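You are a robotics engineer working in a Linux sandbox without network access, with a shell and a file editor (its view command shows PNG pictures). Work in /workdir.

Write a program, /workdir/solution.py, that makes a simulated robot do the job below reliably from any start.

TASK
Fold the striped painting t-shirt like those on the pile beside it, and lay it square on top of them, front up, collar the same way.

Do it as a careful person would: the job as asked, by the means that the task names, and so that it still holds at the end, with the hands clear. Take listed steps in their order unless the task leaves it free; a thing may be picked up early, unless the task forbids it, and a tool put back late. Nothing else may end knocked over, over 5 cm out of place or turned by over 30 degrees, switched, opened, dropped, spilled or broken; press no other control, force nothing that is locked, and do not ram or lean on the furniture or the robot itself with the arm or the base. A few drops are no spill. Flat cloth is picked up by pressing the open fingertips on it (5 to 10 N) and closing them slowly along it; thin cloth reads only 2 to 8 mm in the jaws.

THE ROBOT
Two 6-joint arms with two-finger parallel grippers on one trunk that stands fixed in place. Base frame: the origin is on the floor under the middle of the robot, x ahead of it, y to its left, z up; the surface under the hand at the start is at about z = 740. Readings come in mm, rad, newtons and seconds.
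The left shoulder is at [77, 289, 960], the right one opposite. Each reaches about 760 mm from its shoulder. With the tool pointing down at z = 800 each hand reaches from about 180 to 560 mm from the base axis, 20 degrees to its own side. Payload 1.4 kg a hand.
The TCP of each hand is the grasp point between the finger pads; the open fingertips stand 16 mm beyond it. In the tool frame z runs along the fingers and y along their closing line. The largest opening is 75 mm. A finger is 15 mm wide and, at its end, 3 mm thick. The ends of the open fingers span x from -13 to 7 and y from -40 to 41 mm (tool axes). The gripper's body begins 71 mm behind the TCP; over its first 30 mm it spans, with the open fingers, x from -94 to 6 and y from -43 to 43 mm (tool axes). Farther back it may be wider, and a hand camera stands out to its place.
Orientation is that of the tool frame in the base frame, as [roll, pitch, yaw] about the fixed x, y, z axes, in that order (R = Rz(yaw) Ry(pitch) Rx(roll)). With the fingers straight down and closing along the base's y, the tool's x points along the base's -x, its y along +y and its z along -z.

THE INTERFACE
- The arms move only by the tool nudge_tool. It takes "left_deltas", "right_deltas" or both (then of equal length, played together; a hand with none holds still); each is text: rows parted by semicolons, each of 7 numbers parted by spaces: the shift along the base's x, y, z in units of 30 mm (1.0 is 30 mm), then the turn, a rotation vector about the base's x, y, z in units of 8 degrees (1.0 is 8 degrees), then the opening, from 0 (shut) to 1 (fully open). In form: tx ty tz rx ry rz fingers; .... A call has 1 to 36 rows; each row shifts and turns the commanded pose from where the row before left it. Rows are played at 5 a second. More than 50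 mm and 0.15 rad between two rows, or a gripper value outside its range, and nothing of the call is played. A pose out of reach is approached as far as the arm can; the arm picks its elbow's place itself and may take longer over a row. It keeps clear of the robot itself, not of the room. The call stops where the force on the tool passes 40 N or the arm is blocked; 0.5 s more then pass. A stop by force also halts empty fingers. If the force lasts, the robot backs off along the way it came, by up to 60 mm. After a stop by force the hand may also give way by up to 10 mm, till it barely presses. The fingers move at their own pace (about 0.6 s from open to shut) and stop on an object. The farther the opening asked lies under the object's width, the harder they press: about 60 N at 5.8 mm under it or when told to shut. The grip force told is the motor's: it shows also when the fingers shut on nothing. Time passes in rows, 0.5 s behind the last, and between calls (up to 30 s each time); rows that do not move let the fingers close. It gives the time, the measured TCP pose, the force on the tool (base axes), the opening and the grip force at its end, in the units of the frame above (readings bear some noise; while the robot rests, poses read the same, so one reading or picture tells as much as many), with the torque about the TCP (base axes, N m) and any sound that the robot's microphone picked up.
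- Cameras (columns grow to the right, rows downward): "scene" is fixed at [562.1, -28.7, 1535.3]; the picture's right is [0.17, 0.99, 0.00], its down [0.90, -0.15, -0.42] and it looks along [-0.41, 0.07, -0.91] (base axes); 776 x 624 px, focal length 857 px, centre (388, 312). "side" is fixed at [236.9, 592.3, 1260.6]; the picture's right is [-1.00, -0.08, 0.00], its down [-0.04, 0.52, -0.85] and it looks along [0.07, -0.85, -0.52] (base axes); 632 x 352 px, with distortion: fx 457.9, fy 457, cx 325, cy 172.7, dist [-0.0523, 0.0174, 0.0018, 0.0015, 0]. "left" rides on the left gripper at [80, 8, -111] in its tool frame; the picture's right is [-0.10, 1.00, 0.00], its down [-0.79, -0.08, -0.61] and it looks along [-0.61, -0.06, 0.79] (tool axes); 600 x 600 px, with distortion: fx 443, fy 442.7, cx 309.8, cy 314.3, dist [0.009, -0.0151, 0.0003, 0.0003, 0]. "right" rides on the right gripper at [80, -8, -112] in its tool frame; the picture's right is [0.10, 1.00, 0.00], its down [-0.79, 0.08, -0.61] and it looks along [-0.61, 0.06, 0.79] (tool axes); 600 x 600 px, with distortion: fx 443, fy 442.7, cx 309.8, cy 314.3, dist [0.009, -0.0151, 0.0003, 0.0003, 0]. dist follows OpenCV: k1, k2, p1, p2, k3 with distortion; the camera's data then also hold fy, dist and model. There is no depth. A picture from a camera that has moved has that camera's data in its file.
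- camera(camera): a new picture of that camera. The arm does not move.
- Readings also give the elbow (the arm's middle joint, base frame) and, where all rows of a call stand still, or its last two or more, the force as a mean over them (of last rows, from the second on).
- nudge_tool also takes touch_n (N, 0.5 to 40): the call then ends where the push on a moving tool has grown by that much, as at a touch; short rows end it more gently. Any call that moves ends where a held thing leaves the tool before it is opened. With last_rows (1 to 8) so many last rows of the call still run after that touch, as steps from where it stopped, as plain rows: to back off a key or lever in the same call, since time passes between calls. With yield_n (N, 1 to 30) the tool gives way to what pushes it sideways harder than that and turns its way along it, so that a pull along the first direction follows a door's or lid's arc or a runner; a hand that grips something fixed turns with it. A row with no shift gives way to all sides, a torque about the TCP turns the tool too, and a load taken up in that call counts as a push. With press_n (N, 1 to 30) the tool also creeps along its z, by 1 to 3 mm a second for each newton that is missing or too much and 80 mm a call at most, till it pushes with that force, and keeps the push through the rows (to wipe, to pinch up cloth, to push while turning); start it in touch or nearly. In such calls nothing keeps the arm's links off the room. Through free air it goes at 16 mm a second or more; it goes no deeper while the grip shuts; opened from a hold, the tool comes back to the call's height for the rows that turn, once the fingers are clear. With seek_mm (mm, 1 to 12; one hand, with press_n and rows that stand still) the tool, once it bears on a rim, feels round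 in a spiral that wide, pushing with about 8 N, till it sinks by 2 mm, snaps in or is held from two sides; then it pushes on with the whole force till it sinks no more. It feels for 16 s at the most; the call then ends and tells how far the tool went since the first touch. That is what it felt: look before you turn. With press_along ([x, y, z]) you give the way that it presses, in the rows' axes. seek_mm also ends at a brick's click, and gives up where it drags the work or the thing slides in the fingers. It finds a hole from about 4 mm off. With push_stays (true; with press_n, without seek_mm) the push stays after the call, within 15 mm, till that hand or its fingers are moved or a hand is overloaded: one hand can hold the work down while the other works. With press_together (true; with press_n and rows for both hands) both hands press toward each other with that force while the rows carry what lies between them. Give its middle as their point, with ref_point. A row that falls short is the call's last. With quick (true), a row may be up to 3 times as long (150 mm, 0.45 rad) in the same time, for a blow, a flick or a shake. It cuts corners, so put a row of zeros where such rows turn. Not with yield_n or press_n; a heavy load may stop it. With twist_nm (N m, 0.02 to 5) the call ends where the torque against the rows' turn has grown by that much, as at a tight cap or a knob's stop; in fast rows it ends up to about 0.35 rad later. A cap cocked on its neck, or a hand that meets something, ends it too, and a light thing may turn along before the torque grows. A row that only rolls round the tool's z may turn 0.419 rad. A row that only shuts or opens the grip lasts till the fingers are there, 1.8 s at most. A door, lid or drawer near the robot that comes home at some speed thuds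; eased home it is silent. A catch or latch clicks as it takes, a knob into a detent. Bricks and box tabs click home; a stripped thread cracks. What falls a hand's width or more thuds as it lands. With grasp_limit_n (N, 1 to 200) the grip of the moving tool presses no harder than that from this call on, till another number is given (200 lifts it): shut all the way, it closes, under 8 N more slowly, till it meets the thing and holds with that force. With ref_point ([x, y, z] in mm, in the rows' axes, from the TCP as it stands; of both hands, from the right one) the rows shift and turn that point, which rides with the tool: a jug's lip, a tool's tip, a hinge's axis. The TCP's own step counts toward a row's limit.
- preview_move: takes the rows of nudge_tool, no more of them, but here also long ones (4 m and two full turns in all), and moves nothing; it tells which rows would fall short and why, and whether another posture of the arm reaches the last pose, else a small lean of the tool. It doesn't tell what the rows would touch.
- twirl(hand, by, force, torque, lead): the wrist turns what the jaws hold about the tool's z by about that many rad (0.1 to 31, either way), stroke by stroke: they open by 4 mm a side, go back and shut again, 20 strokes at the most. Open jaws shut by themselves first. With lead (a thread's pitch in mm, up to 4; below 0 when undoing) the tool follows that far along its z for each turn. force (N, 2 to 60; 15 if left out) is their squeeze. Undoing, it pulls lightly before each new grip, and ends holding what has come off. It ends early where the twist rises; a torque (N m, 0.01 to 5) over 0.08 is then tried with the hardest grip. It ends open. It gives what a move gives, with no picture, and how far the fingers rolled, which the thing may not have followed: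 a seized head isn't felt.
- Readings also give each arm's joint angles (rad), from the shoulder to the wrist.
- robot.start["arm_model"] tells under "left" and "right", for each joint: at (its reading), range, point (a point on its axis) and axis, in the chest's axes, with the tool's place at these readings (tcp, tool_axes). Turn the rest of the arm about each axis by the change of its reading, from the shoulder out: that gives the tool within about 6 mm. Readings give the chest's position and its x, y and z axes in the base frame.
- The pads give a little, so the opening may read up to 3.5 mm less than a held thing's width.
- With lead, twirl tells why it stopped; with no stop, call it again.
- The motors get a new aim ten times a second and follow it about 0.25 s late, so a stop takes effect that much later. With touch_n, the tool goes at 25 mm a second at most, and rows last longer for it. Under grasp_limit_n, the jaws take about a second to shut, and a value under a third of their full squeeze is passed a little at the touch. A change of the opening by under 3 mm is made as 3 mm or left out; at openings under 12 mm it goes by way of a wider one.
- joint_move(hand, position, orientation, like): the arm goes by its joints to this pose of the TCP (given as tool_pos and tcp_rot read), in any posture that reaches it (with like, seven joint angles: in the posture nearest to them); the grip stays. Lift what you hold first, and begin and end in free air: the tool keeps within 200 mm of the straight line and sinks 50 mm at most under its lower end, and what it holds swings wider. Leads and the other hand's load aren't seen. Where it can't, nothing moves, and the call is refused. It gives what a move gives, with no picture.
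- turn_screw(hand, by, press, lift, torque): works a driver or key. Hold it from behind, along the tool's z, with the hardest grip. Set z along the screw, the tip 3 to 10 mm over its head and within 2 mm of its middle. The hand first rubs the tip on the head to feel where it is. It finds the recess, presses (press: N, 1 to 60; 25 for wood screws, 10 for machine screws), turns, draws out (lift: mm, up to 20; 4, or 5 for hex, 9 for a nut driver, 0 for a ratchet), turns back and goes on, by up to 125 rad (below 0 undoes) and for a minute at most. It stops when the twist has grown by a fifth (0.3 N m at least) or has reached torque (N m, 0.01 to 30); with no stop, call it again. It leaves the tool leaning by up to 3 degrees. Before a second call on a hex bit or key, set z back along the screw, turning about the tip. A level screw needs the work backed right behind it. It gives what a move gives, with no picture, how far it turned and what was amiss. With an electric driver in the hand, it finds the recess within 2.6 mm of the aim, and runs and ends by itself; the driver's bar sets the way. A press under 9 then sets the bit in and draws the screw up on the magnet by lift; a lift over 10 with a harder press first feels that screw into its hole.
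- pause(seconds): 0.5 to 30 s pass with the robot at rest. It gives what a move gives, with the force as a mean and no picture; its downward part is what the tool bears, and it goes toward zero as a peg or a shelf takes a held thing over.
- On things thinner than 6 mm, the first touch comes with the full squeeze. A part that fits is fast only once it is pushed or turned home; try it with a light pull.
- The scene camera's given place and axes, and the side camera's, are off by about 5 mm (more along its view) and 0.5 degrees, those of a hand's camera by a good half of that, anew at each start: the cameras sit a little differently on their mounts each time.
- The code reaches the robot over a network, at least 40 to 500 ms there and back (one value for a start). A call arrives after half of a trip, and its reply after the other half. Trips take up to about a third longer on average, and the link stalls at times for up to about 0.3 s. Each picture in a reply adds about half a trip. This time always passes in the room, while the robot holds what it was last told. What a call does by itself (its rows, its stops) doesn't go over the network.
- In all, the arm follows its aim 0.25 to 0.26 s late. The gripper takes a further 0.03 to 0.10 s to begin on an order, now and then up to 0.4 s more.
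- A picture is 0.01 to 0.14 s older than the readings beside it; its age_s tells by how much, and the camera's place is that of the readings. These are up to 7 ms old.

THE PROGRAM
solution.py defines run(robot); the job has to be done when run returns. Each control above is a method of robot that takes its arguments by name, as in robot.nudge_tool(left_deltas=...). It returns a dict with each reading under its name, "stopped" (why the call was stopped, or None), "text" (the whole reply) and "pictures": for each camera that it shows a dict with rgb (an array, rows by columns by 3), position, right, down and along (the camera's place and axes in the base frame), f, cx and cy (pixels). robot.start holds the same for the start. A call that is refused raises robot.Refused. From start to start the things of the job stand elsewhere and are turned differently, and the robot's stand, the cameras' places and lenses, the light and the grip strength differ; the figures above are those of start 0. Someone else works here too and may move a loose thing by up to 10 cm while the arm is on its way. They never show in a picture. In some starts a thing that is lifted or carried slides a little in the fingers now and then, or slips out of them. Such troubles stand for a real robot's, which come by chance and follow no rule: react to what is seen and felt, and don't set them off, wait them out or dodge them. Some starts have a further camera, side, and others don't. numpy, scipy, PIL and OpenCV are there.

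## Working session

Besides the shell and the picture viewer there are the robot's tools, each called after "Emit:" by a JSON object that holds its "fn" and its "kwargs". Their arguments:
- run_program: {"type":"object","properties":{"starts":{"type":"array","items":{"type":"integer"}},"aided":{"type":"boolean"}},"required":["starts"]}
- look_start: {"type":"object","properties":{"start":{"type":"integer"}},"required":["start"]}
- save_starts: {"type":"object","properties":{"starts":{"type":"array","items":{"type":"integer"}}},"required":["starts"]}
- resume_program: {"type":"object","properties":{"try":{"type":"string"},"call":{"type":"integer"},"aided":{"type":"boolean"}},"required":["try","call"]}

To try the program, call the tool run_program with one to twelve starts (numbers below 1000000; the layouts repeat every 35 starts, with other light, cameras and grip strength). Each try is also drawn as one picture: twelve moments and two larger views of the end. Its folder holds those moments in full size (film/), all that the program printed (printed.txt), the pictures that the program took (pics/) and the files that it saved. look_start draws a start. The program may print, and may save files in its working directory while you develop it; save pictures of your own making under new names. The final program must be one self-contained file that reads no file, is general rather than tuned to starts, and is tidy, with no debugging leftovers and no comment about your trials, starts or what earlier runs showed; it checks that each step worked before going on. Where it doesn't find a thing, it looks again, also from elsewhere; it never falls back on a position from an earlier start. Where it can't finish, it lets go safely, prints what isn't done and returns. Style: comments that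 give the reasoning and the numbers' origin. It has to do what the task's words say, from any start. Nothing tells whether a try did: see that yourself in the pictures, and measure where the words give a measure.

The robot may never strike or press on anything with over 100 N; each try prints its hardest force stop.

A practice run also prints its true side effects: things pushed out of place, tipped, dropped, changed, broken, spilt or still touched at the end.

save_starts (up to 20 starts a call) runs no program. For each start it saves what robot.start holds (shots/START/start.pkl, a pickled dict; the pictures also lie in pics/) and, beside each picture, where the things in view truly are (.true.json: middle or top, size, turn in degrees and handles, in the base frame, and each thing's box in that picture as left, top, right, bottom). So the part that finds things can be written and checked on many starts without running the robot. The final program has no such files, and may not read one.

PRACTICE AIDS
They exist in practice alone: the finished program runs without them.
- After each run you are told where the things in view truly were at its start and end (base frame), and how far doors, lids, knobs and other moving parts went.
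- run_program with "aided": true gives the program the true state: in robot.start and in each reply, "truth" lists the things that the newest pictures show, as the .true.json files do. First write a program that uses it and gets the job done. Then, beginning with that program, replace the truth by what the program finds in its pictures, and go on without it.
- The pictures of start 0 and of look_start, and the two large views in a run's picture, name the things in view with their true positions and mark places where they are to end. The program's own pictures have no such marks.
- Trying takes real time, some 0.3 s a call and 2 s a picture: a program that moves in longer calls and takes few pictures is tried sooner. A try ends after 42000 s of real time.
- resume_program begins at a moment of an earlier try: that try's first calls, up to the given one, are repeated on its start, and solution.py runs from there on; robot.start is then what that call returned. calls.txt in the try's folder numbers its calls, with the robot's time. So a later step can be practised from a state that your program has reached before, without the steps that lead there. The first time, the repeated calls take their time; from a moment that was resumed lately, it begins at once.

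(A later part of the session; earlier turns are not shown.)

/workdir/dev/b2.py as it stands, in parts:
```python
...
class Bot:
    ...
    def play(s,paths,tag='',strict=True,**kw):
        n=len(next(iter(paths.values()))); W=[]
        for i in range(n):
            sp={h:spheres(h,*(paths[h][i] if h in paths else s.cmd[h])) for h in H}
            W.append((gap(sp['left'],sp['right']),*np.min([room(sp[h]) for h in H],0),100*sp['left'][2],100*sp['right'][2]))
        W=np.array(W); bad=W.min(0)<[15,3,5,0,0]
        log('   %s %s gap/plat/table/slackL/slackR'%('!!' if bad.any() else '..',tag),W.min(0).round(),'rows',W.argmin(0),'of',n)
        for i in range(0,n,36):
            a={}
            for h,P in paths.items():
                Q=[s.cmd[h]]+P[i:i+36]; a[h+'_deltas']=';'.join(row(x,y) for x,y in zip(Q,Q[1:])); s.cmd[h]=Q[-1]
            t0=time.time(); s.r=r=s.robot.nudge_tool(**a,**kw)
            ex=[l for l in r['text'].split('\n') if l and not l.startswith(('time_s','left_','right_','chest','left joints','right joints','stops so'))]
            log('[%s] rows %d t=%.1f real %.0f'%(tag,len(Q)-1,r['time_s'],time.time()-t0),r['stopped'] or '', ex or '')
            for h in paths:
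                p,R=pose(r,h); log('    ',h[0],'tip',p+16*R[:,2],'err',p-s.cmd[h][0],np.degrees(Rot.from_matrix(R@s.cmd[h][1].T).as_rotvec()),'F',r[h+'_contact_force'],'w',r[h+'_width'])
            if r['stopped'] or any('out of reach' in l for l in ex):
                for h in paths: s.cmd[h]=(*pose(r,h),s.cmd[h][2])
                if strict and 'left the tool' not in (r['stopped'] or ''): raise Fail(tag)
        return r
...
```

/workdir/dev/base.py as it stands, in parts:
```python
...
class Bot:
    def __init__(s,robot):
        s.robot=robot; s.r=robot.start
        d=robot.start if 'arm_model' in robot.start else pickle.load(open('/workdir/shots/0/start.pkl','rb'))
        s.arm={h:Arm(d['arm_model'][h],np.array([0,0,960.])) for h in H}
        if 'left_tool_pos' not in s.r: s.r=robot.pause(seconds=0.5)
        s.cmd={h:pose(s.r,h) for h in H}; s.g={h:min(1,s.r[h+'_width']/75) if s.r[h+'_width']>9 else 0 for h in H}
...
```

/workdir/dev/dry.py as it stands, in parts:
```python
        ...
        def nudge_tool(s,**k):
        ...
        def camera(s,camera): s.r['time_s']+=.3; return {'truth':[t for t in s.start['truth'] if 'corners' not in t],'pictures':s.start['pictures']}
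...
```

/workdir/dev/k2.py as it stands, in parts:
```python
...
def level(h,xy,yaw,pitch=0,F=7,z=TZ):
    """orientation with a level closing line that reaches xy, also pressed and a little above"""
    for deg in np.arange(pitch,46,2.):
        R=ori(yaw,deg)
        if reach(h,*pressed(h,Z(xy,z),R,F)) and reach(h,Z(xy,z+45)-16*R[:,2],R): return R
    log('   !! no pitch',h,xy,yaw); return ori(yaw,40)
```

View /workdir/start0/pics/000_scene.png

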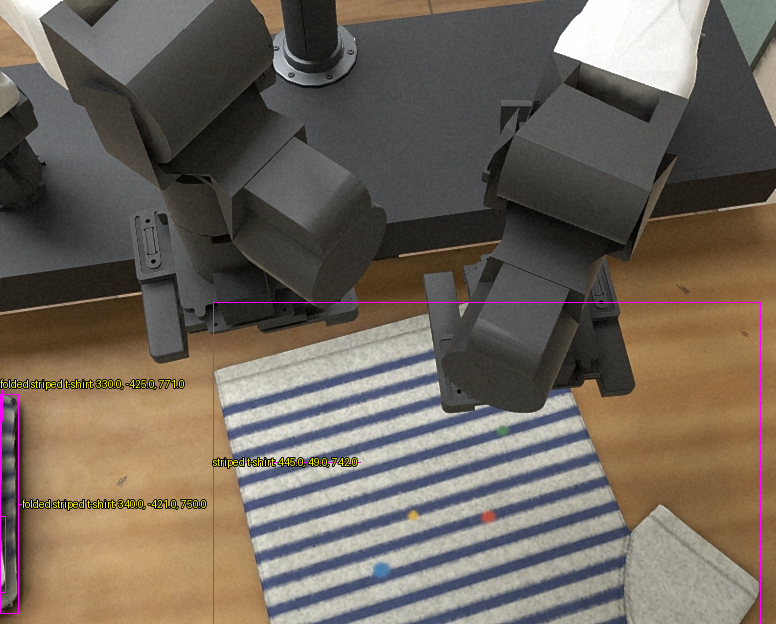

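View /workdir/runs/010_start5/film.png

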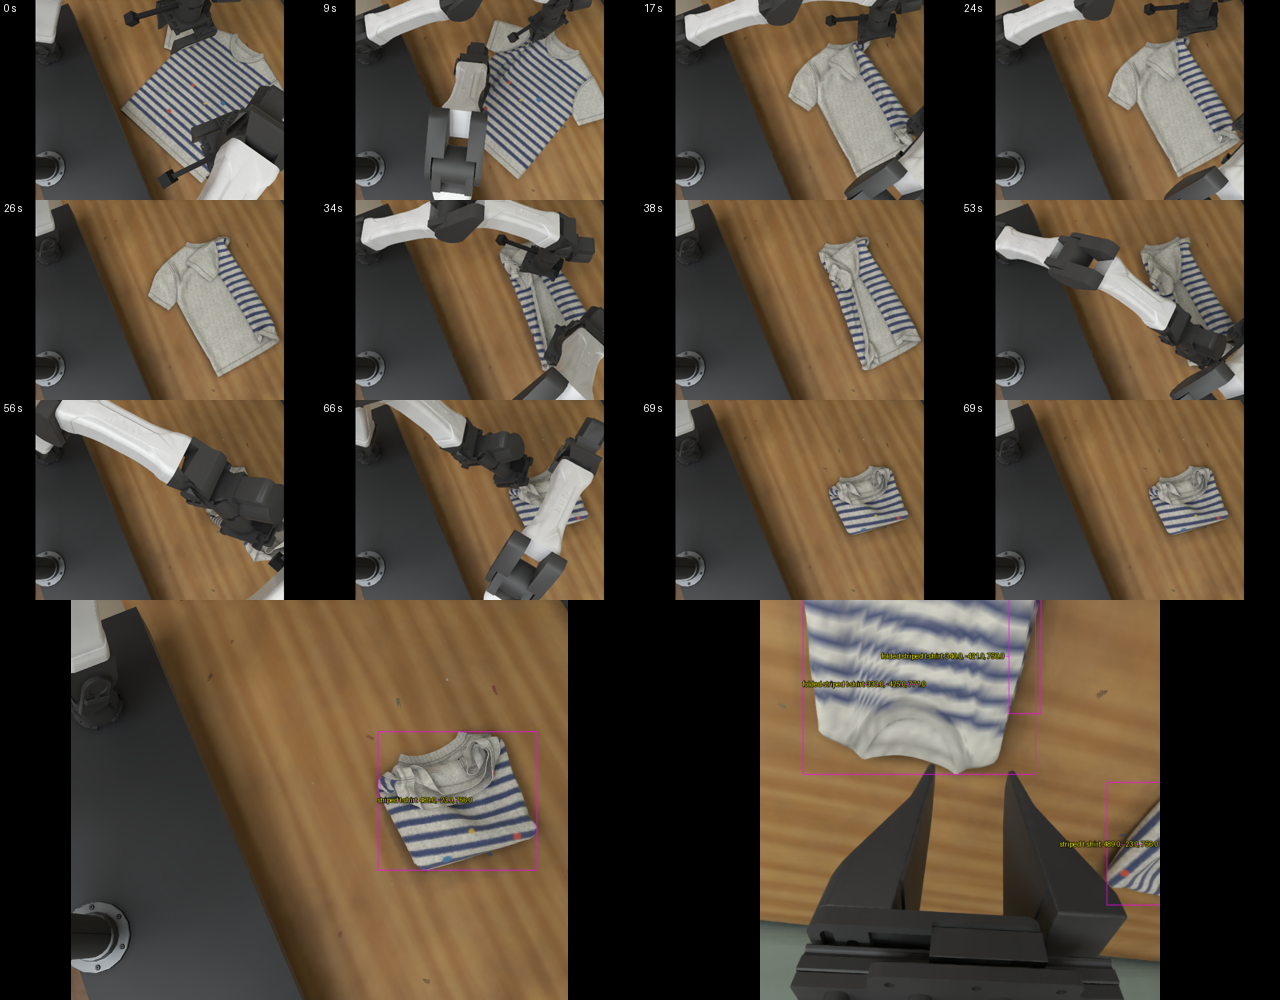

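```bash
cd /workdir && cat dev/e7.py dev/e9.py dev/handerr.py dev/ortho.py; ls runs/011_start0 runs/011_start0/pics; cat shots/0/pics/*scene.true.json
```

```text
DRY=globals().get('DRY',False)
OTH={'left':'right','right':'left'}
def V(*a): return np.array(a,float)
def pinchlev(b,pts,yaws,pit=None,pre=(),**k):
    G={h:(pts[h],level(h,pts[h],yaws[h],(pit or {}).get(h,0),z=k.get('z',TZ))) for h in pts}
    b.pinch(G,pre=pre,**k); return {h:G[h][1] for h in G}
def flip_sh(b,S,yaw,a,l):
    pts={h:S(a,SG[h]*l) for h in H}; yw={h:azi(h,pts[h]) for h in H}
    pinchlev(b,pts,yw,pre=[{h:hand(h,Z(pts[h],830),yw[h],0,.48) for h in H}])
    m=S(a,0); P=lambda m,z,th=0,ln=0:{h:hand(h,Z(Z(m,0)+SG[h]*(l+2)*uv(th)[1],z),-SG[h]*15,ln) for h in H}
    x0=225+a-20; L=a+5
    T=[{**P(m,790,yaw),'n':2},P(m,930,yaw*.6),P([x0-15,0],TZ+L+15),P([x0,0],TZ+L+15),{'n':2}]+[P([x0-d,0],TZ+h) for d,h in lay(L,20)]
    end={h:PZ([225,SG[h]*(l+2)],760,ori(-SG[h]*30,-8)) for h in H}
    b.go(*T,end,v=40,tag='flip'); b.release(d=V(25,0,0))
def flip_hem(b,S,yaw):
    a,l=25,150; pts={h:S(a,SG[h]*l) for h in H}; yw={h:-SG[h]*25 for h in H}
    pinchlev(b,pts,yw,{h:-10 for h in H})
    m=S(a,0); P=lambda m,z,th=0,ln=0:{h:hand(h,Z(Z(m,0)+SG[h]*(l+2)*uv(th)[1],z),-SG[h]*15,ln) for h in H}
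    x0=195; L=425
    T=[{**P(m,830,yaw),'n':2},P([280,0],1000),P([x0+10,0],TZ+L+15),{'n':2},P([x0,0],TZ+L)]+[P([x0+d,0],TZ+h) for d,h in lay(L,10)]
    b.go(*T,P([x0+L+10,0],760),v=40,tag='flip'); b.release()
def side(b,S,h,near,sleeve=None):
    """h = hand on whose side the flap lies; l>0 is -y here"""
    o=OTH[h]; s=-SG[h]; lf=94
    al={h:(25,156),o:near}; pts={k:S(a,s*l) for k,(a,l) in al.items()}
    if sleeve is not None: pts[o]=sleeve
    yw={h:azi(h,pts[h])-SG[h]*5,o:azi(o,pts[o])}
    R=pinchlev(b,pts,yw,{o:26 if sleeve is None else 0},pre=[{h:hand(h,Z(pts[h],830),yw[h],0,.48),o:hand(o,Z(pts[o]+V(20,-SG[h]*90,0),800),yw[o],0,.48)}])
    T=[]
    for t in (25,60,100,140,180):
        c,sn=np.cos(np.radians(t)),np.sin(np.radians(t))
        T.append({k:hand(k,Z(S(a,s*(lf+(l-lf)*c)) if t>30 else pts[k]-s*8*(S(0,1)-S(0,0)),TZ+max(22,.75*(l-lf)*sn+8)),yw[k],(26 if near[1]<180 else 50 if t>30 else 36) if k==o else 0) for k,(a,l) in al.items()})
    b.go(*T,v=25,tag='side'); b.release(up=45)
    b.go({o:hand(o,[300,-SG[h]*100,850],yw[o]*.5,0)},{k:hand(k,[400,SG[k]*300,900],0,0,.48) for k in H},tag='out')
def half(b,S,one=False):
    pts={h:S(28,-SG[h]*70) for h in H}; yw={h:-SG[h]*15 for h in H}
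    pinchlev(b,pts,yw,z=TZ+2,pre=[{h:hand(h,Z(pts[h]+V(0,SG[h]*30,0),830),yw[h],0,.48) for h in H}])
    P=lambda a,z,ln=0:{h:hand(h,S(a,-SG[h]*72,z),yw[h]*(a<90),ln) for h in H}
    b.go({**P(35,785),'n':2},P(100,860,20),P(220,900,22),P(340,850,14),{h:PZ(S(408,-SG[h]*72),778,ori(SG[h]*5,-12,-SG[h]*10)) for h in H},v=32,tag='half'); b.release(d=V(15,0,0))
def push(b,c,y1,back=False,ln=0):
    s=-1 if back else 1; R=ori(-90*s,-ln); y0=c[1]-s*(94.5+7+25); e=y1-s*(94.5+7); x=c[0]+5
    b.go({'right':hand('right',[x,y0,900],-90*s,0,1)},{'right':PZ([x,y0],800,R,1)},{'right':PZ([x,y0],750,R,1),'n':3},tag='to pile')
    b.go({'right':PZ([x,e],750,R,1)},v=22,tag='push')
    b.go({'right':PZ([x,e-s*20],752,R,1)},{'right':PZ([x,e-s*25],850,R,1)},{'right':hand('right',[x,e-s*25,930],-60*s)},tag='off')
def seepile(b,y):
    b.go({'right':hand('right',[330,y,1000],0,0,1)},tag='see'); b.pics('right'); return V(*b.piles[0]['centre']) if b.piles and not DRY else V(330,y,771)
def hangcarry(b,pts,yw,pit,w,F,mid,c,rotfrom=0):
    pinchlev(b,pts,yw,pit,w=w,F=F,z=TZ+2,n=5); D=np.linalg.norm(pts['left']-pts['right'])
    P=lambda m,z,th=0,ln=0:{h:hand(h,Z(Z(m,0)+SG[h]*D/2*uv(th)[1],z),th*.3,ln+14) for h in H}
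    m=(pts['left']+pts['right'])/2
    b.go(*mid(P,m),{'n':2},v=32,tag='hang'); b.pics('scene','side')
    x0=c[0]-115; L=200; top=783
    T=[P([x0+20,c[1]],top+L+25),{'n':2},P([x0,c[1]],top+L)]+[P([x0+d,c[1]],top+h+8) for d,h in lay(L,5)[1:]]+[P([x0+L,c[1]],top+28)]
    b.go(*T,v=30,tag='laypile'); b.release()
def finish(b,c0):
    b.go({'left':hand('left',[350,300,950],0)}); c=seepile(b,-230); b.pics('scene','side')
    push(b,c,c0[1],True,15); seepile(b,c0[1]); b.pics('scene','side')
def C1(b,S,yaw,k,c0):
    if k==3: flip_hem(b,S,yaw)
    else: flip_sh(b,S,yaw,*[(400,150),(395,165),(380,195)][k])
    t=b.away()
    if DRY: t={'own_corners':[[620,-166,742],[620,166,742],[275,250,742],[275,-250,742]],'neck':[186,0,742]}
    S,_=frame(t)
    for h in H:
        sl=[V(*c) for c in t['own_corners'][2:] if c[1]*SG[h]>0]
        if k in(2,3) and sl and abs(sl[0][1])>215:
            u=S(1,0)-S(0,0); v=S(0,1)-S(0,0); d=sl[0]-S(0,0); side(b,S,h,(d@u-8,abs(d@v)-24))
        else: side(b,S,h,(385,152))
        b.pics('scene','side')
    half(b,S); b.away()
    push(b,c0,-225); c=seepile(b,-225)
    l,w,F=[(80,50,8),(68,36,8),(72,60,12),(80,50,8)][k]
    b.go({h:hand(h,Z(S(380,-SG[h]*110),860),0,0,.5) for h in H})
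    hangcarry(b,{h:S(398,-SG[h]*l) for h in H},{h:SG[h]*8 for h in H},{h:-14 for h in H},w,F,lambda P,m:[{**P(m+V(15,0,0),800),'n':2},P(m+V(90,0,0),900),P([400,-40],1010)],c)
    finish(b,c0)
def Rp(b,S,yaw,k,c0):
    aL,aR=375,40; D=aL-aR+4; pts={'left':S(aL,88),'right':S(aR,88)}
    yw={'left':yaw-10,'right':yaw+25}; pinchlev(b,pts,yw,{'right':-6},pre=[{h:hand(h,Z(pts[h]+V(0,SG[h]*60,0),820),yw[h],0,.48) for h in H}])
    m=(pts['left']+pts['right'])/2
    def P(m,z,a=90):
        f=(a-yaw)/(90-yaw); return {h:hand(h,Z(Z(m,0)+SG[h]*D/2*uv(a)[0],z),yw[h]*(1-f)-SG[h]*20*f) for h in H}
    x0=290
    T=[{**P(m,785,yaw),'n':2},P(m-V(0,40,0),850,yaw+20),P([380,30],970,60),P([230,0],1090),P([215,0],1095),{'n':1},P([x0,0],997)]+[P([x0+d,0],TZ+h) for d,h in lay(255,15)]+[P([x0+270,0],760)]
    b.go(*T,v=38,tag='R1'); b.release(); t=b.away(); xe=x0+270
    S=lambda a,l,z=TZ:V(xe-88+l,a-207.5,z)
    if DRY: t={'own_corners':[0,S(0,-166),S(346,-252),0]}
    hem,sl=V(*t['own_corners'][1]),V(*t['own_corners'][2])
    pts={'right':hem+V(10,25,0),'left':sl+V(24,-8,0) if k==4 else S(385,-152)}; xf=xe+12-183-2
    yw={h:-SG[h]*40 for h in H}; pinchlev(b,pts,yw,{'left':-6}); T=[]
    for a in (25,60,100,140,180):
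        c,sn=np.cos(np.radians(a)),np.sin(np.radians(a))
        T.append({h:hand(h,[xf+(p[0]-xf)*c,p[1],TZ+max(22,.75*(xf-p[0])*sn+8)],yw[h]) for h,p in pts.items()})
    b.go(*T,v=25,tag='side'); b.release(); b.away(); xc=xf+92
    if k==5:
        p=V(xc,-207+28,0); R=pinchlev(b,{'right':p},{'right':80},w=50,z=TZ+2)
        Q=lambda y,z:{'right':hand('right',[xc,y,z],75)}
        b.go({**Q(-172,785),'n':2},Q(-110,860),Q(10,900),Q(130,850),Q(200,780),v=32,tag='half1'); b.release(('right',)); b.away(); return
    pts={'right':V(xc+68,-180,0),'left':V(xc-68,-180,0)}; yw={h:azi(h,pts[h]) for h in H}
    pinchlev(b,pts,yw,{'left':38},z=TZ+2,pre=[{'right':hand('right',Z(pts['right'],830),yw['right']),'left':hand('left',Z(pts['left']+V(-40,90,0),830),yw['left'])}])
    def Q(y,z): return {h:hand(h,[p[0],y,z],azi(h,[p[0],y]),50 if h=='left' else 0) for h,p in pts.items()}
    b.go({**Q(-178,785),'n':2},Q(-170,900),Q(-150,1010),v=32,tag='slide'); t=b.pics('scene','side')
    ye=(40 if DRY else t['neck'][1])-26
    b.go(Q(ye-120,900),Q(ye-50,830),Q(ye,778),v=30,tag='half'); b.release(); b.away()
def H1(b,S,yaw,k):
    pts={h:S(222,SG[h]*140) for h in H}; yw={h:-SG[h]*15 for h in H}; pinchlev(b,pts,yw); m=S(222,0)
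    P=lambda m,z,th=0:{h:hand(h,Z(Z(m,0)+SG[h]*142*uv(th)[1],z),yw[h]) for h in H}
    x0=520; b.go({**P(m,790,yaw),'n':2},P(m,900,yaw/2),P([x0,0],985),{'n':2},*[P([x0-d,0],TZ+h) for d,h in lay(228,20)],P([x0-245,0],762),v=36,tag='H1'); b.release(); t=b.away()
    for l,w,F in ([(140,36,7),(155,60,8)] if k==6 else [(110,60,12),(110,36,5)]):
        pts={h:V(x0-245+165,SG[h]*l,0) for h in H}; pinchlev(b,pts,yw,w=w,F=F,z=TZ+2); old=dict(b.cmd)
        b.go({h:hand(h,Z(pts[h],830),yw[h]) for h in H},v=30,tag='test %s'%((l,w,F),)); b.pics('scene','side')
        b.go({h:hand(h,Z(pts[h],762),yw[h]) for h in H},v=30); b.release()
    b.away()
def sample(b,n):
    rng=np.random.default_rng(SID); out=[]; t0=time.time()
    b.go({h:hand(h,[330,SG[h]*300,950],0,0,.48) for h in H})
    while len(out)<n:
        one=rng.random()<.2; z=rng.uniform(745,900); pl=V(rng.uniform(165,300) if one else rng.uniform(200,620),rng.uniform(-260,280),z)
        pr=pl+rng.uniform(100,380)*uv(rng.uniform(-200,20))[0]; T={}
        if not one and not 200<pr[0]<620: continue
        if one: pr=V(330,-520,900)
        for h,p in zip(H,(pl,pr)):
            az=azi(h,p); ln=rng.uniform(-15,45); R=rot(uv(az)[1],-ln)@rot(uv(az)[0],rng.normal(0,8))@ori(az*rng.uniform(0,1)+rng.normal(0,25)); T[h]=(p-16*R[:,2],R,.48)
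        sp={h:spheres(h,*T[h]) for h in H}; g=gap(*sp.values()); pl_=min(room(s)[0] for s in sp.values())
        if min(s[2] for s in sp.values())<.1 or (not one and (pl_<25 or not -25<g<45)) or (one and (g<60 or not -25<pl_<35)): continue
        A={}
        for h in H:
            p,R,_=T[h]; q=(p+V(40*one,SG[h]*110*(not one),60*one),R,.48); A[h+'_deltas']=';'.join([row(b.cmd[h],q),row(q,T[h]),row(T[h],T[h])])
        out.append((T,one,b.robot.preview_move(**A)['text']))
        if len(out)%50==0: pickle.dump(out,open('prev.pkl','wb'))
        if time.time()-t0>1200: break
def run(robot):
    b=Bot(robot); S,yaw=frame(shirt(robot.start)); st=[1,23,28,27,5,24,8,0,2,32,6,30]; k=st.index(SID)
    c0=V(*[t for t in robot.start['truth'] if t['name'].startswith('folded')][0]['centre'])
    try:
        if k<4: C1(b,S,yaw,k,c0)
        elif k<6: Rp(b,S,yaw,k,c0)
        elif k<8: H1(b,S,yaw,k)
        elif k<10:
            push(b,c0,c0[1]+110); c=seepile(b,c0[1]+110); push(b,c,c0[1],True,15); seepile(b,c0[1]); sample(b,5 if DRY else 1500)
        else: sample(b,5 if DRY else 2000)
    except Fail as e: log('FAILED',e); b.pics('scene','side')
def V(*a): return np.array(a,float)
def run(robot):
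    b=Bot(robot); out=[]
    def shot(T,*cs):
        b.go(T,tag='to'); b.pics(*cs); out.append({k:v for k,v in b.r.items() if k.startswith(('left','right'))}); pickle.dump(out,open('reads.pkl','wb'))
    A={'left':hand('left',[260,470,930],20,0,.6),'right':hand('right',[260,-470,930],-20,0,.6)}
    try:
        shot({h:hand(h,[400,SG[h]*190+30,1000],-SG[h]*90,0,1) for h in H},'left','right','scene')
        shot({h:hand(h,[370,SG[h]*200+30,1010],-SG[h]*20,0,1) for h in H},'left','right')
        shot({h:hand(h,[300,SG[h]*170+30,880],-SG[h]*70,0,.6) for h in H},'left','right')
        shot({h:hand(h,[560,SG[h]*170+30,860],-SG[h]*45,0,.6) for h in H},'left','right')
        shot({h:hand(h,[430,SG[h]*170+30,860],SG[h]*30,10,.6) for h in H},'left','right')
        shot({h:hand(h,[400,SG[h]*190+30,1000],-SG[h]*90,0,1) for h in H},'left','right')
        shot({'left':A['left'],'right':hand('right',[330,-420,1010],0,-5,1)},'right')
        shot({'right':hand('right',[330,-450,1010],-90,0,1)},'right')
        shot({'right':hand('right',[330,-330,1010],60,0,1)},'right')
        shot(A,'scene','side')
    except Fail as e: log('FAILED',e)
import sys,pickle; sys.path.insert(0,'dev')
from ortho import *
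from scipy.optimize import least_squares
from scipy.spatial.transform import Rotation as Rot
from scipy.ndimage import map_coordinates,gaussian_filter
np.set_printoptions(suppress=True,precision=1,linewidth=200)
tp=cv2.resize(cv2.medianBlur(cv2.imread('dev/tpl.png'),7),None,fx=.5,fy=.5,interpolation=cv2.INTER_AREA)[:,:,::-1].astype('f4')
HALF=[(0,166),(264,167),(248,205),(336,260),(346,252),(408,143),(438,66),(451,54),(436,25)]
OUT=np.array(HALF+[(a,-l) for a,l in HALF[::-1]],float)
m=np.zeros(tp.shape[:2],'u1'); cv2.fillPoly(m,[np.int32(np.c_[290-OUT[:,1],480-OUT[:,0]])],1)
ch=lambda im:(im[...,0]-im[...,2])/(im.sum(-1)+1)
blue=np.clip(-(ch(tp)-.02)/.25,0,1)*m*(abs(np.arange(580)-290)<170)
T=np.stack([1-m,blue]).astype('f4')
def feats(c):
    im=cv2.GaussianBlur(c['rgb'],(0,0),1).astype('f4'); w=ch(im); s=im.sum(2); wd=np.median(w[w>.16]); br=np.median(s[w>.16]); g=np.median(w[(s>1.0*br)&(w<.12)])
    ok=((s>.62*br)|(w<g-.12)|(w>.16)).astype('u1'); ok[430:]=0; ok=cv2.erode(cv2.morphologyEx(ok,cv2.MORPH_CLOSE,np.ones((5,5))),np.ones((9,9)))
    return np.clip((w-g)/(wd-g)*2-.5,0,1),np.clip((g-w)/.22,0,1),ok
def fit(c,t,x0=None):
    oc=np.array(t['own_corners']); hem=(oc[0]+oc[1])/2; u=np.array(t['neck'])-hem; u[2]=0; u/=np.linalg.norm(u); v=np.array([-u[1],u[0],0])
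    wd,bl,ok=feats(c); iy,ix=np.nonzero(ok[::5,::5]); iy*=5; ix*=5
    K=np.array([[c['f'],0,c['cx']],[0,c.get('fy',c['f']),c['cy']],[0,0,1]]); n=cv2.undistortPoints(np.c_[ix,iy].astype('f4')[:,None],K,np.array(c.get('dist',[0]*5),float))[:,0]
    rays=n[:,:1]*c['right']+n[:,1:]*c['down']+np.array(c['along']); pos=np.array(c['position'])
    def al(x):
        r=Rot.from_rotvec(np.radians(x[:3])).apply(rays); p=pos+x[3:]; P=p+r*((742.5-p[2])/np.minimum(r[:,2],-.05))[:,None]-hem; return 480-P@u,290-P@v
    x=np.zeros(6); i,j=al(x); keep=(i>-10)&(i<520)&(j>0)&(j<580); rays=rays[keep]; W=wd[iy,ix][keep]; B=bl[iy,ix][keep]
    for sg,wb in((14,0),(6,0),(2.5,0),(3,1),(1.3,1)):
        G=[gaussian_filter(a,sg) for a in T]
        def res(x):
            q=al(x); return np.r_[map_coordinates(G[0],q,order=1,mode='nearest')-W,wb*(map_coordinates(G[1],q,order=1,mode='nearest')-B),x[3:]/(3 if not wb else 12),x[:3]/10]
        for it in range(8):
            f=res(x); J=np.array([(res(x+d)-res(x-d))/(2*d.max()) for d in np.diag([.05]*3+[.3]*3)]).T; w=1/np.sqrt(1+(f/.3)**2)
            x=x-np.linalg.solve(J.T@(J*w[:,None]),J.T@(f*w))
    return x,np.sqrt(np.mean(f**2))
if __name__=='__main__':
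  O={'left':[],'right':[]}
  for s in range(35):
    st=pickle.load(open(f'shots/{s}/start.pkl','rb'))
    for h in O:
        f=f'shots/{s}/pics/000_{h}.png'; c=cam(f); t=[t for t in json.load(open(f'shots/{s}/pics/000_scene.true.json'))['things'] if 'corners' in t][0]
        x,e=fit(c,t); R=Rot.from_euler('xyz',st[h+'_tcp_rot']).as_matrix(); tip=np.array(st[h+'_tool_pos'])+16*R[:,2]; d=tip-c['position']
        te=x[3:]+Rot.from_rotvec(np.radians(x[:3])).apply(d)-d; O[h].append(np.r_[x,te,e]); print(s,h[0],x[:3],x[3:],'tip',te,round(e,2))
  for h in O: a=np.array(O[h]); a=a[a[:,-1]<.17]; print(h,len(a),'mean',a.mean(0),'sd',a.std(0))
import json,numpy as np,cv2,sys,glob,os
def cam(f):
    j=json.load(open(f[:-4]+'.json')); j['rgb']=cv2.imread(f)[:,:,::-1]; return j
def proj(c,P):
    d=P-np.array(c['position']); x=d@np.array(c['right']); y=d@np.array(c['down']); z=d@np.array(c['along'])
    zz=np.maximum(z,1); x=x/zz;y=y/zz; r=x*x+y*y; ok=(z>1)&(r<2.5)
    if c.get('dist'):
        k1,k2,p1,p2,k3=c['dist']; s=1+r*(k1+r*(k2+r*k3)); x,y=x*s+2*p1*x*y+p2*(r+2*x*x),y*s+p1*(r+2*y*y)+2*p2*x*y
    return np.where(ok,c['cx']+c['f']*x,-1),np.where(ok,c['cy']+c.get('fy',c['f'])*y,-1)
def ortho(c,x0=120,x1=720,y0=-350,y1=400,z=744,s=1.):
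    X,Y=np.meshgrid(np.arange(x1,x0,-s),np.arange(y1,y0,-s),indexing='ij')
    u,v=proj(c,np.dstack([X,Y,0*X+z]))
    return cv2.remap(np.ascontiguousarray(c['rgb']),u.astype('f4'),v.astype('f4'),cv2.INTER_LINEAR)
if __name__=='__main__':
    out,cols,box=sys.argv[1],int(sys.argv[2]),[float(x) for x in sys.argv[3].split(',')]
    ims=[]
    for f in sys.argv[4:]:
        im=ortho(cam(f),*box).copy(); s=box[5]
        for x in range(0,900,100):
            for y in range(-700,700,100): cv2.circle(im,(int((box[3]-y)/s),int((box[1]-x)/s)),2,(0,255,0),-1)
        cv2.putText(im,f.split('/')[-3][4:]+' '+os.path.basename(f)[:-4],(3,14),0,.5,(255,255,0),1); ims.append(im)
    while len(ims)%cols: ims.append(0*ims[0])
    cv2.imwrite(out,np.vstack([np.hstack(ims[i:i+cols]) for i in range(0,len(ims),cols)])[:,:,::-1])
runs/011_start0:
calls.txt
film
film.png
log.txt
pics
printed.txt
reads.pkl
solution.py

runs/011_start0/pics:
000_left.json
000_left.png
000_right.json
000_right.png
000_scene.json
000_scene.png
000_side.json
000_side.png
002_left.json
002_left.png
003_right.json
003_right.png
004_scene.json
004_scene.png
006_left.json
006_left.png
007_right.json
007_right.png
010_left.json
010_left.png
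011_right.json
011_right.png
013_left.json
013_left.png
014_right.json
014_right.png
017_left.json
017_left.png
018_right.json
018_right.png
020_left.json
020_left.png
021_right.json
021_right.png
024_right.json
024_right.png
026_right.json
026_right.png
029_right.json
029_right.png
031_scene.json
031_scene.png
032_side.json
032_side.png
{"time_s": 0.0, "things": [{"name": "striped t-shirt", "centre": [445.0, 49.0, 742.0], "corners": [[195.0, 185.0, 742.0], [236.0, -145.0, 742.0], [590.0, -187.0, 743.0], [528.0, 313.0, 743.0]], "top_z": 748.0, "own_corners": [[195.0, 185.0, 742.0], [236.0, -145.0, 742.0], [590.0, -187.0, 743.0], [528.0, 313.0, 743.0]], "lies_open": 1.0, "neck": [646.0, 74.0, 742.0], "box": [213, 302, 760, 624]}, {"name": "folded striped t-shirt", "centre": [330.0, -425.0, 771.0], "size": [189.0, 229.0, 21.0], "yaw": -89.0, "tilt": 0, "foot_top_z": [761.0, 782.0], "box": [0, 516, 5, 592]}, {"name": "folded striped t-shirt", "centre": [340.0, -421.0, 750.0], "size": [189.0, 229.0, 21.0], "yaw": -91.0, "tilt": 0, "foot_top_z": [738.0, 762.0], "box": [0, 394, 18, 613]}]}
```

```bash
cd /workdir
cat > dev/a3.py <<'EOF'
import cv2
import numpy as np
from scipy.spatial.transform import Rotation
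import os, time, pickle                                                                 #DEV
np.set_printoptions(suppress=True, precision=1, linewidth=200)                          #DEV
SID = int(os.getcwd().split('start')[-1].split('_')[0]) if 'start' in os.getcwd() else -1   #DEV
def log(*a):                                                                            #DEV
    with open('log.txt', 'a') as f: print(*a, file=f)                                   #DEV

# Units: mm, degrees and newtons. Whatever comes in pairs is in the order left, right.
HANDS = ("left", "right")
LEFT, RIGHT, BOTH = 0, 1, slice(None)
TABLE = 740.0       # height of the table top, from the robot's description
TIP = 16.0          # the fingertips stand this far beyond the TCP
OPEN = 75.0         # largest opening of the jaws
UP = np.array([0.0, 0.0, 1.0])


class Trouble(Exception):
    """A step did not work out; the message says what is wrong."""


def heading(angle):
    """Level unit vector at this angle from the base's x axis."""
    return np.array([np.cos(np.radians(angle)), np.sin(np.radians(angle))])


def angle_of(vector):
    return np.degrees(np.arctan2(vector[..., 1], vector[..., 0]))


def at(xy, z):
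    """Level points lifted to the height z."""
    xy = np.asarray(xy, float)[..., :2]
    return np.concatenate([xy, np.broadcast_to(z, xy.shape[:-1])[..., None]], -1)


def dot(a, b):
    return (a * b).sum(-1, keepdims=True)


def unit(vector):
    return vector / np.sqrt(dot(vector, vector))


def spin(vector):
    """Rotation matrices for an array of rotation vectors (rad)."""
    matrices = Rotation.from_rotvec(np.reshape(vector, (-1, 3))).as_matrix()
    return matrices.reshape(np.shape(vector) + (3,))


# --------------------------------------------------------------------------------------
# A model of the arms, to choose hand orientations that reach and that keep clear
# --------------------------------------------------------------------------------------

# The state of a hand is a row of eight numbers. With yaw, pitch and roll at 0 the fingers
# point down and close along y. Pitch swings them forward, keeping the closing line level.
XYZ, ANGLES, GAP, PRESS = slice(0, 3), slice(3, 6), 6, 7
FINGERS_DOWN = np.diag([-1.0, 1.0, -1.0])

# Link lengths and joint ranges are those of robot.start["arm_model"].
BASES = np.array([[60.0, 300.0, 960.0], [60.0, -300.0, 960.0]])
UPPER_ARM, FOREARM = 264.0, 252.2
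STIFFNESS = np.array([75, 70, 70, 20, 20, 10.0])  # N m/rad, measured by pressing on the table

# Balls (x, y, z, radius; tool axes) round the fingers, the gripper's body and its camera.
TOOL_BALLS = np.array([
    [-3, 0, 8, 22], [-15, 0, -25, 30], [-10, 28, -50, 22], [-10, -28, -50, 22],
    [-12, 22, -85, 24], [-12, -22, -85, 24], [-76, 22, -85, 24], [-76, -22, -85, 24],
    [-44, 0, -125, 34], [35, 0, -125, 10], [86, 0, -118, 24]], float)
RADII = np.r_[TOOL_BALLS[:, 3], 35, 38, 40, 38, 36, 36, 45]   # then wrist to elbow
STAND_FRONT, STAND_TOP = 150.0, 845.0    # edge of the platform that carries the arms


def tool_axes(angles):
    """Rotation matrices of the tool for an array of (yaw, pitch, roll)."""
    yaw, pitch, roll = np.reshape(angles, (-1, 3)).T
    turned = Rotation.from_euler("yxz", np.c_[-pitch, roll, yaw], degrees=True).as_matrix()
    return (turned @ FINGERS_DOWN).reshape(np.shape(angles) + (3,))


def posture(tcp, axes):
    """Inverse kinematics of both arms: a point on each joint's axis, those axes, and how
    far the joints stay inside their ranges (rad)."""
    x, z = axes[..., 0], axes[..., 2]
    wrist = tcp - 166 * z - 44 * x
    out = unit((wrist - BASES) * [1, 1, 0])
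    across = np.cross(UP, out)
    link = unit(z - dot(z, across) * across)
    wrist_axis = np.cross(link, across)
    shoulder, fore = BASES + 20 * out, wrist - 74 * link

    def tilt(vector):
        return np.arctan2(dot(vector, out), vector[..., 2:])

    span = np.sqrt(dot(fore - shoulder, fore - shoulder))
    cosine = (UPPER_ARM ** 2 + span ** 2 - FOREARM ** 2) / (2 * UPPER_ARM * span)
    q2 = tilt(fore - shoulder) - np.arccos(np.clip(cosine, -1, 1))
    elbow = shoulder + UPPER_ARM * (np.sin(q2) * out + np.cos(q2) * UP)
    q3 = (tilt(fore - elbow) - q2 + 1.243) % (2 * np.pi) - 1
    q4 = (tilt(link) - q2 - q3 + np.pi) % (2 * np.pi) - np.pi
    q5 = np.arcsin(dot(z, across))
    q6 = np.arctan2(dot(np.cross(wrist_axis, x), z), -dot(wrist_axis, x))
    slack = np.concatenate([2.0 - q2, q2 + 1.5, 2.85 - q3, 1.54 - abs(q4), 1.5 - abs(q5),
                            2.06 - abs(q6), (505 - span) / 100], -1)
    points = np.stack([BASES + 0 * out, shoulder, elbow, fore, wrist, wrist], -2)
    return points, np.stack([UP + 0 * out, across, across, across, wrist_axis, z], -2), slack


class Arms:
    """Plays paths of both hands, given as true fingertip places."""

    def __init__(self, robot):
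        self.robot = robot
        self.reading = robot.start
        # What the motors' readings miss, for each hand: a turn about the TCP (rad), a shift
        # in base axes, and a shift of the camera on its mount. Found from pictures.
        self.errors = np.zeros((2, 9))
        self.resume([self.reading[hand + "_width"] for hand in HANDS])

    def measured(self):
        """TCPs and tool axes as the motors tell them."""
        tcp = np.array([self.reading[hand + "_tool_pos"] for hand in HANDS], float)
        angles = [self.reading[hand + "_tcp_rot"] for hand in HANDS]
        return tcp, Rotation.from_euler("xyz", angles).as_matrix()

    def tips(self):
        """True places of the fingertips. Heights are used as read: they agree with touch."""
        tcp, axes = self.measured()
        return tcp + at(self.errors[:, 3:5], 0) + TIP * (spin(self.errors[:, :3]) @ axes)[..., 2]

    def widths(self):
        return np.array([self.reading[hand + "_width"] for hand in HANDS])

    def resume(self, gaps):
        """Go on from where the hands are, as the robot does at the start and after a stop."""
        self.sent = self.measured()
        turned = spin(self.errors[:, :3]) @ self.sent[1] @ FINGERS_DOWN
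        pitch, roll, yaw = Rotation.from_matrix(turned).as_euler("yxz", degrees=True).T
        self.state = np.c_[self.tips(), yaw, -pitch, roll, np.clip(gaps, 0, OPEN), [0, 0]]

    def command(self, states):
        """The poses to ask for. The joints are springs, so a push on the table is made by
        asking for the pose that they will give way from under just that force."""
        true_axes = tool_axes(states[..., ANGLES])
        axes = spin(-self.errors[:, :3]) @ true_axes
        tip = states[..., XYZ] - at(self.errors[:, 3:5], 0)
        tip = tip + TIP * (axes - true_axes)[..., 2]
        points, joint_axes, _ = posture(tip - TIP * axes[..., 2], axes)
        levers = np.cross(joint_axes, tip[..., None, :] - points)
        give = -levers[..., 2:] / 1000 * states[..., PRESS, None, None] / STIFFNESS[:, None]
        axes = spin((give * joint_axes).sum(-2)) @ axes
        return tip + (give * levers).sum(-2) - TIP * axes[..., 2], axes

    def clearances(self, states):
        """Room to spare (mm) at the joint limits, the platform, the table and between the arms."""
        tcp, axes = self.command(states)
        points, joint_axes, slack = posture(tcp, axes)
        elbow, fore, wrist = (points[..., k, :] for k in (2, 3, 4))
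        bulge = np.cross(unit(fore - elbow), joint_axes[..., 1, :])   # the forearm is bowed
        links = [wrist, wrist + 45 * joint_axes[..., 4, :], fore]
        links += [fore + k * ((elbow - fore) / 4 + 15 * bulge) for k in (1, 2, 3)] + [elbow]
        tool = tcp[..., None, :] + TOOL_BALLS[:, :3] @ np.swapaxes(axes, -1, -2)
        balls = np.concatenate([tool, np.stack(links, -2)], -2)
        apart = balls[..., LEFT, :, None, :] - balls[..., RIGHT, None, :, :]
        between = (np.sqrt((apart ** 2).sum(-1)) - RADII[:, None] - RADII).min(-1)
        ahead, above = balls[..., :14, 0] - STAND_FRONT, balls[..., :14, 2] - STAND_TOP
        stand = np.where((ahead > 0) & (above > 0), np.hypot(ahead, above),
                         np.maximum(ahead, above)) - RADII[:14]
        upward = tool_axes(states[..., ANGLES])[..., 2, :]
        table = (states[..., 2:3] - TABLE + upward @ (TOOL_BALLS[4:, :3] - TIP * UP).T
                 - TOOL_BALLS[4:, 3])
        flat = states.shape[:-2] + (-1,)
        return 100 * slack.reshape(flat), stand.reshape(flat), table.reshape(flat), between

    def ease(self, path, tied=True):
        """Turn the hands along a path as little and as smoothly as reach and clearance
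        allow (Gauss-Newton). Near the table the closing line is kept level."""
        count = len(path)
        weights = np.ones((count, 2, 3)) * [0.7, 1.0, 1.0]
        weights[..., 2] += 400 * ((path[..., 2] < TABLE + 20) & (path[..., GAP] > 0)
                                  | (path[..., PRESS] > 0))
        steps = (np.eye(count) - np.eye(count, k=-1))[0 if tied else 1:]
        stay = np.diag(weights.ravel()) + np.kron(steps.T @ steps, np.eye(6)) * (6 if tied else 1e4)
        probes = np.r_[np.zeros((1, 6)), np.eye(6) / 2].reshape(7, 1, 2, 3)
        change = np.zeros(count * 6)
        for damping in (0.7,) * 14 + (0.4,) * 6:
            trial = np.repeat(path[None], 7, 0)
            trial[..., ANGLES] += change.reshape(count, 2, 3) + probes
            lack = np.concatenate([weight * np.maximum(margin - room, 0) for room, margin, weight
                                   in zip(self.clearances(trial), (8, 12, 14, 22), (14, 7, 7, 4))], -1)
            if not lack[0].any() and not change.any():
                break
            slope = (2 * (lack[1:] - lack[0])).transpose(1, 0, 2)
            normal = stay.copy()
            for k, block in enumerate(slope @ slope.transpose(0, 2, 1)):
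                normal[6 * k:6 * k + 6, 6 * k:6 * k + 6] += block
            gradient = stay @ change + (slope @ lack[0, ..., None]).ravel()
            change -= damping * np.clip(np.linalg.solve(normal, gradient), -15, 15)
        eased = path.copy()
        eased[..., ANGLES] += change.reshape(count, 2, 3)
        return eased

    def plan(self, goals):
        """States, one for each row, from the present one through the goals."""
        path = [self.state]
        for goal, step, rows in goals:
            way = np.nan_to_num(goal - path[-1])
            rows = max(rows, np.linalg.norm(way[:, XYZ], axis=1).max() / step,
                       np.linalg.norm(way[:, ANGLES], axis=1).max() / 8)
            rows = int(np.ceil(rows))
            path += list(path[-1] + way * np.linspace(1 / rows, 1, rows)[:, None, None])
        return self.ease(np.array(path[1:]))

    def move(self, *goals, tag=''):
        path = self.plan(goals)
        rooms = [r.min(-1) for r in self.clearances(path)]                               #DEV
        bad = any(r.min() < m for r, m in zip(rooms, (2, 3, 5, 10)))                     #DEV
        log('!!' if bad else '..', tag, 'slack/stand/table/gap', np.array([r.min() for r in rooms]).round(), 'rows', [int(r.argmin()) for r in rooms], 'of', len(path), 'end', path[-1][:, :6].round().ravel())  #DEV
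        self.path = path                                                                 #DEV
        rows = []
        tcp, axes = self.sent
        for goal_tcp, goal_axes, gap in zip(*self.command(path), path[..., GAP]):
            shift = goal_tcp - tcp
            turn = Rotation.from_matrix(goal_axes @ np.swapaxes(axes, 1, 2)).as_rotvec()
            # A row may be 50 mm and 0.15 rad long; its units are 30 mm and 8 degrees.
            parts = 1 + int(max(np.linalg.norm(shift, axis=1).max() / 49.5,
                                np.linalg.norm(turn, axis=1).max() / 0.148))
            rows += [np.c_[shift / 30 / parts, np.degrees(turn) / 8 / parts,
                           np.clip(gap / OPEN, 0, 1)]] * parts
            tcp, axes = goal_tcp, goal_axes
        for first in range(0, len(rows), 36):
            call = {hand + "_deltas": ";".join(" ".join("%.4f" % x for x in row[k])
                                               for row in rows[first:first + 36])
                    for k, hand in enumerate(HANDS)}
            t0 = time.time()                                                             #DEV
            self.reading = self.robot.nudge_tool(**call)
            r = self.reading; ex = [l for l in r['text'].split('\n') if l and not l.startswith(('time_s', 'left_', 'right_', 'chest', 'left joints', 'right joints', 'stops so'))]  #DEV
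            log('[%s] rows %d t=%.1f real %.0f' % (tag, len(rows[first:first + 36]), r['time_s'], time.time() - t0), r['stopped'] or '', ex or '')   #DEV
            if self.reading["stopped"] or "out of reach" in self.reading["text"]:
                self.resume(rows[min(first + 35, len(rows) - 1)][:, GAP] * OPEN)
                log('     tips', self.tips().ravel(), 'w', self.widths())                #DEV
                raise Trouble("a move was stopped: %s" % (self.reading["stopped"] or "out of reach"))
        self.sent, self.state = (tcp, axes), path[-1]
        log('     off', (self.tips() - self.state[:, XYZ]).ravel(), 'F', r['left_contact_force'], r['right_contact_force'], 'w', self.widths())   #DEV


def aim(tip=None, yaw=None, pitch=None, roll=None, gap=None, press=None, hand=BOTH,
        step=45.0, rows=1):
    """A goal for Arms.move. What is left out stays as it is. Step is the way of one row."""
    goal = np.full((2, 8), np.nan)
    for column, value in zip((XYZ, 3, 4, 5, GAP, PRESS), (tip, yaw, pitch, roll, gap, press)):
        if value is not None:
            goal[hand, column] = value
    return goal, step, rows


EOF
cat > /tmp/t_a3.py <<'EOF'
import sys,pickle,time,numpy as np,os
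os.chdir('/tmp'); ns={}; exec(open('/workdir/dev/a3.py').read(),ns); k={}; exec(open('/workdir/dev/k2.py').read(),k)
class R: start=pickle.load(open('/workdir/shots/0/start.pkl','rb'))
A=ns['Arms'](R); print(A.state)
rng=np.random.default_rng(0)
for i in range(4):
    st=np.array([[450,100,740,-20,10,0,36,7],[400,-150,740,40,5,3,36,7.]])+rng.normal(0,10,(2,8))*[1,1,0,1,1,1,0,0]
    tcp,ax=A.command(st)
    for j,h in enumerate(('left','right')):
        p,Rm=k['pressed'](h,st[j,:3],k['ori'](*st[j,3:6]),7); print(np.abs(p-tcp[j]).max(),np.abs(Rm-ax[j]).max(),k['chain'](h,p,Rm)[2],ns['posture'](tcp,ax)[2][j].min())
    P,Ax,_=ns['posture'](tcp,ax); f=P[0,3]-P[0,2]; print('bulge',np.cross(f/np.linalg.norm(f),Ax[0,1]))
    print([r.min().round(1) for r in A.clearances(st)], k['gap'](*[k['spheres'](h,tcp[j],ax[j],.48) for j,h in enumerate(('left','right'))]))
t=time.process_time(); p=A.plan([ns['aim']([[420,-175,790],[575,-175,790]],[-45,45],gap=40),ns['aim']([[420,-175,1000],[575,-175,1000]])]); print(time.process_time()-t); print(p[:,:,:6].reshape(len(p),-1)); print([r.min(-1).round() for r in A.clearances(p)])
EOF
python3 /tmp/t_a3.py
```

```text
[[313.7 110.  936.6  -0.2  -0.2  -0.3  75.    0. ]
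 [262.4 -79.1 990.2   0.2   0.3  -0.1  75.    0. ]]
0.0 2.220446049250313e-16 0.6001705910153009 0.6001705910153009
5.684341886080802e-14 3.3306690738754696e-16 0.4085040305571317 0.4085040305571317
bulge [ 0.4 -0.2  0.9]
[np.float64(40.9), np.float64(176.6), np.float64(47.8), np.float64(69.4)] 69.36597891179275
0.0 1.1102230246251565e-16 0.6414177458822666 0.6414177458822666
0.0 1.1102230246251565e-16 0.814165476149527 0.814165476149527
bulge [ 0.4 -0.3  0.9]
[np.float64(64.1), np.float64(154.9), np.float64(69.6), np.float64(79.3)] 79.29962949721946
0.0 2.220446049250313e-16 0.6391539323137357 0.6391539323137357
0.0 2.220446049250313e-16 0.9789991911683682 0.9789991911683678
bulge [ 0.5 -0.2  0.9]
[np.float64(63.9), np.float64(136.6), np.float64(77.0), np.float64(123.4)] 123.36459645544755
0.0 2.220446049250313e-16 0.810682721825043 0.810682721825043
0.0 1.1102230246251565e-16 0.8743273342440352 0.8743273342440352
bulge [ 0.5 -0.3  0.8]
[np.float64(81.1), np.float64(141.0), np.float64(72.6), np.float64(77.6)] 77.63287664272073
0.07862303100000001
[[ 325.5   78.3  920.3   -4.6    3.    -1.5  297.1  -89.8  968.     7.2    0.     0.9]
 [ 337.3   46.7  904.    -9.     6.8   -2.9  331.9 -100.4  945.7   14.5   -0.2    2. ]
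 [ 349.2   15.   887.7  -13.2   11.7   -4.8  366.6 -111.1  923.5   22.3   -0.6    3.4]
 [ 361.   -16.7  871.4  -17.1   18.6   -7.3  401.3 -121.7  901.2   30.9   -1.1    5.4]
 [ 372.8  -48.3  855.2  -22.3   25.8   -5.8  436.1 -132.4  879.    40.9   -3.1    6. ]
 [ 384.6  -80.   838.9  -27.    27.8   -1.9  470.8 -143.   856.7   54.2   -4.8   -0.3]
 [ 396.4 -111.7  822.6  -32.4   30.9    2.6  505.5 -153.7  834.5   70.4  -10.    -8.2]
 [ 408.2 -143.3  806.3  -37.7   36.2    5.9  540.3 -164.3  812.2   88.3  -21.1  -12.4]
 [ 420.  -175.   790.   -45.1   44.4    5.6  575.  -175.   790.   108.2  -40.8  -10.9]
 [ 420.  -175.   832.   -42.4   32.9   10.8  575.  -175.   832.   119.3  -76.6  -15.5]
 [ 420.  -175.   874.   -41.2   30.3  -12.5  575.  -175.   874.   118.3  -72.7    0.9]
 [ 420.  -175.   916.   -44.1   35.    -5.2  575.  -175.   916.   120.2  -70.7    6.7]
 [ 420.  -175.   958.   -43.6   37.4    0.1  575.  -175.   958.   125.2  -70.8    2.3]
 [ 420.  -175.  1000.   -31.4   58.6   28.4  575.  -175.  1000.   131.   -74.9   -6. ]]
[array([ 17.,  22.,  25.,  23.,  12.,   8.,   8.,   7.,   5.,   2., -15., -13.,  -6.,   7.]), array([175., 178., 158., 134., 113., 110., 109., 114., 134., 139., 176., 189., 208., 179.]), array([257., 240., 223., 203., 174., 153., 129.,  99.,  48.,  13.,  67., 111., 154., 187.]), array([ 47.,  26.,  22.,  21.,  20.,  21.,  21.,  16.,  -1., -17., -14., -10., -28., -28.])]
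```

```bash
cd /workdir && cat > /tmp/t_b.py <<'EOF'
import sys,pickle,time,numpy as np,os
os.chdir('/tmp'); ns={}; exec(open('/workdir/dev/a3.py').read(),ns)
class R: start=pickle.load(open('/workdir/shots/0/start.pkl','rb'))
A=ns['Arms'](R); rng=np.random.default_rng(0)
def best(pl,pr,nom,press=0,level=False,gap=40):
    mu=np.array(nom,float).reshape(2,3); sd=np.ones((2,3))*[35,20,0.01 if level else 20]; nom=mu.copy()
    for it in range(12):
        X=mu+sd*rng.normal(size=(600,2,3)); st=np.zeros((600,2,8)); st[:,:,:3]=[pl,pr]; st[...,3:6]=X; st[...,6]=gap; st[...,7]=press
        r=np.array([q.min(-1) for q in A.clearances(st)]).T
        c=((np.maximum([8,12,14,22]-r,0)*[14,7,7,4])**2).sum(1)+(((X-nom)**2)*[.7,1,1]).sum((1,2))
        e=np.argsort(c)[:40]; mu=X[e].mean(0); sd=X[e].std(0)*1.2
    return mu.round().ravel(),r[e[0]].round()
if __name__=='__main__':
  for y in(-175,-120,-60,0,60,120):
    for z in(741,790,900,990):
        print(y,z,*best([410,y,z],[560,y,z],[-45,25,0,45,10,0],8*(z<750),z<750))
EOF
python3 /tmp/t_b.py
```

```text
-175 741 [-45.  26.  -0.  45.  10.  -0.] [  8. 127.  59.  48.]
-175 790 [-45.  28.  -0.  45.  11.  -1.] [  8. 141. 105.  34.]
-175 900 [-46.  34.  -3.  45.  19.  -2.] [  8. 175. 200.  22.]
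-175 990 [-46.  43.  -2.  45.  26.  -9.] [  8. 217. 267.  25.]
-120 741 [-45.  25.  -0.  45.  13.  -0.] [  8. 128.  62.  43.]
-120 790 [-45.  25.  -0.  45.  14.  -2.] [  8. 144. 111.  30.]
-120 900 [-45.  30.   0.  44.  23.  -1.] [  8. 180. 208.  22.]
-120 990 [-46.  34.  -3.  45.  32.  -4.] [  8. 237. 288.  22.]
-60 741 [-45.  25.  -0.  45.  19.  -0.] [  8. 127.  62.  39.]
-60 790 [-45.  25.  -0.  45.  20.  -2.] [  8. 144. 111.  24.]
-60 900 [-45.  29.  -1.  45.  27.  -2.] [  8. 186. 212.  22.]
-60 990 [-45.  30.  -0.  43.  36.  -2.] [  8. 250. 283.  22.]
0 741 [-45.  25.  -0.  44.  25.  -0.] [  8. 125.  62.  38.]
0 790 [-45.  25.   0.  45.  26.  -3.] [  8. 144. 109.  25.]
0 900 [-45.  27.  -0.  44.  33.  -2.] [  8. 188. 203.  22.]
0 990 [-46.  29.  -1.  43.  41.  -2.] [  8. 250. 270.  22.]
60 741 [-45.  25.   0.  43.  33.  -0.] [  8. 125.  44.  26.]
60 790 [-45.  26.  -0.  44.  33.  -1.] [  8. 143.  91.  22.]
60 900 [-45.  26.  -0.  44.  39.  -2.] [  8. 191. 185.  22.]
60 990 [-45.  27.   0.  44.  48.  -1.] [  8. 252. 253.  22.]
120 741 [-45.  25.   0.  44.  42.  -0.] [  8. 124.  20.  34.]
120 790 [-45.  26.   0.  44.  42.  -1.] [  8. 142.  68.  23.]
120 900 [-45.  26.  -0.  44.  47.  -0.] [  8. 189. 164.  23.]
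120 990 [-45.  27.   0.  44.  55.  -1.] [  8. 257. 232.  22.]
```

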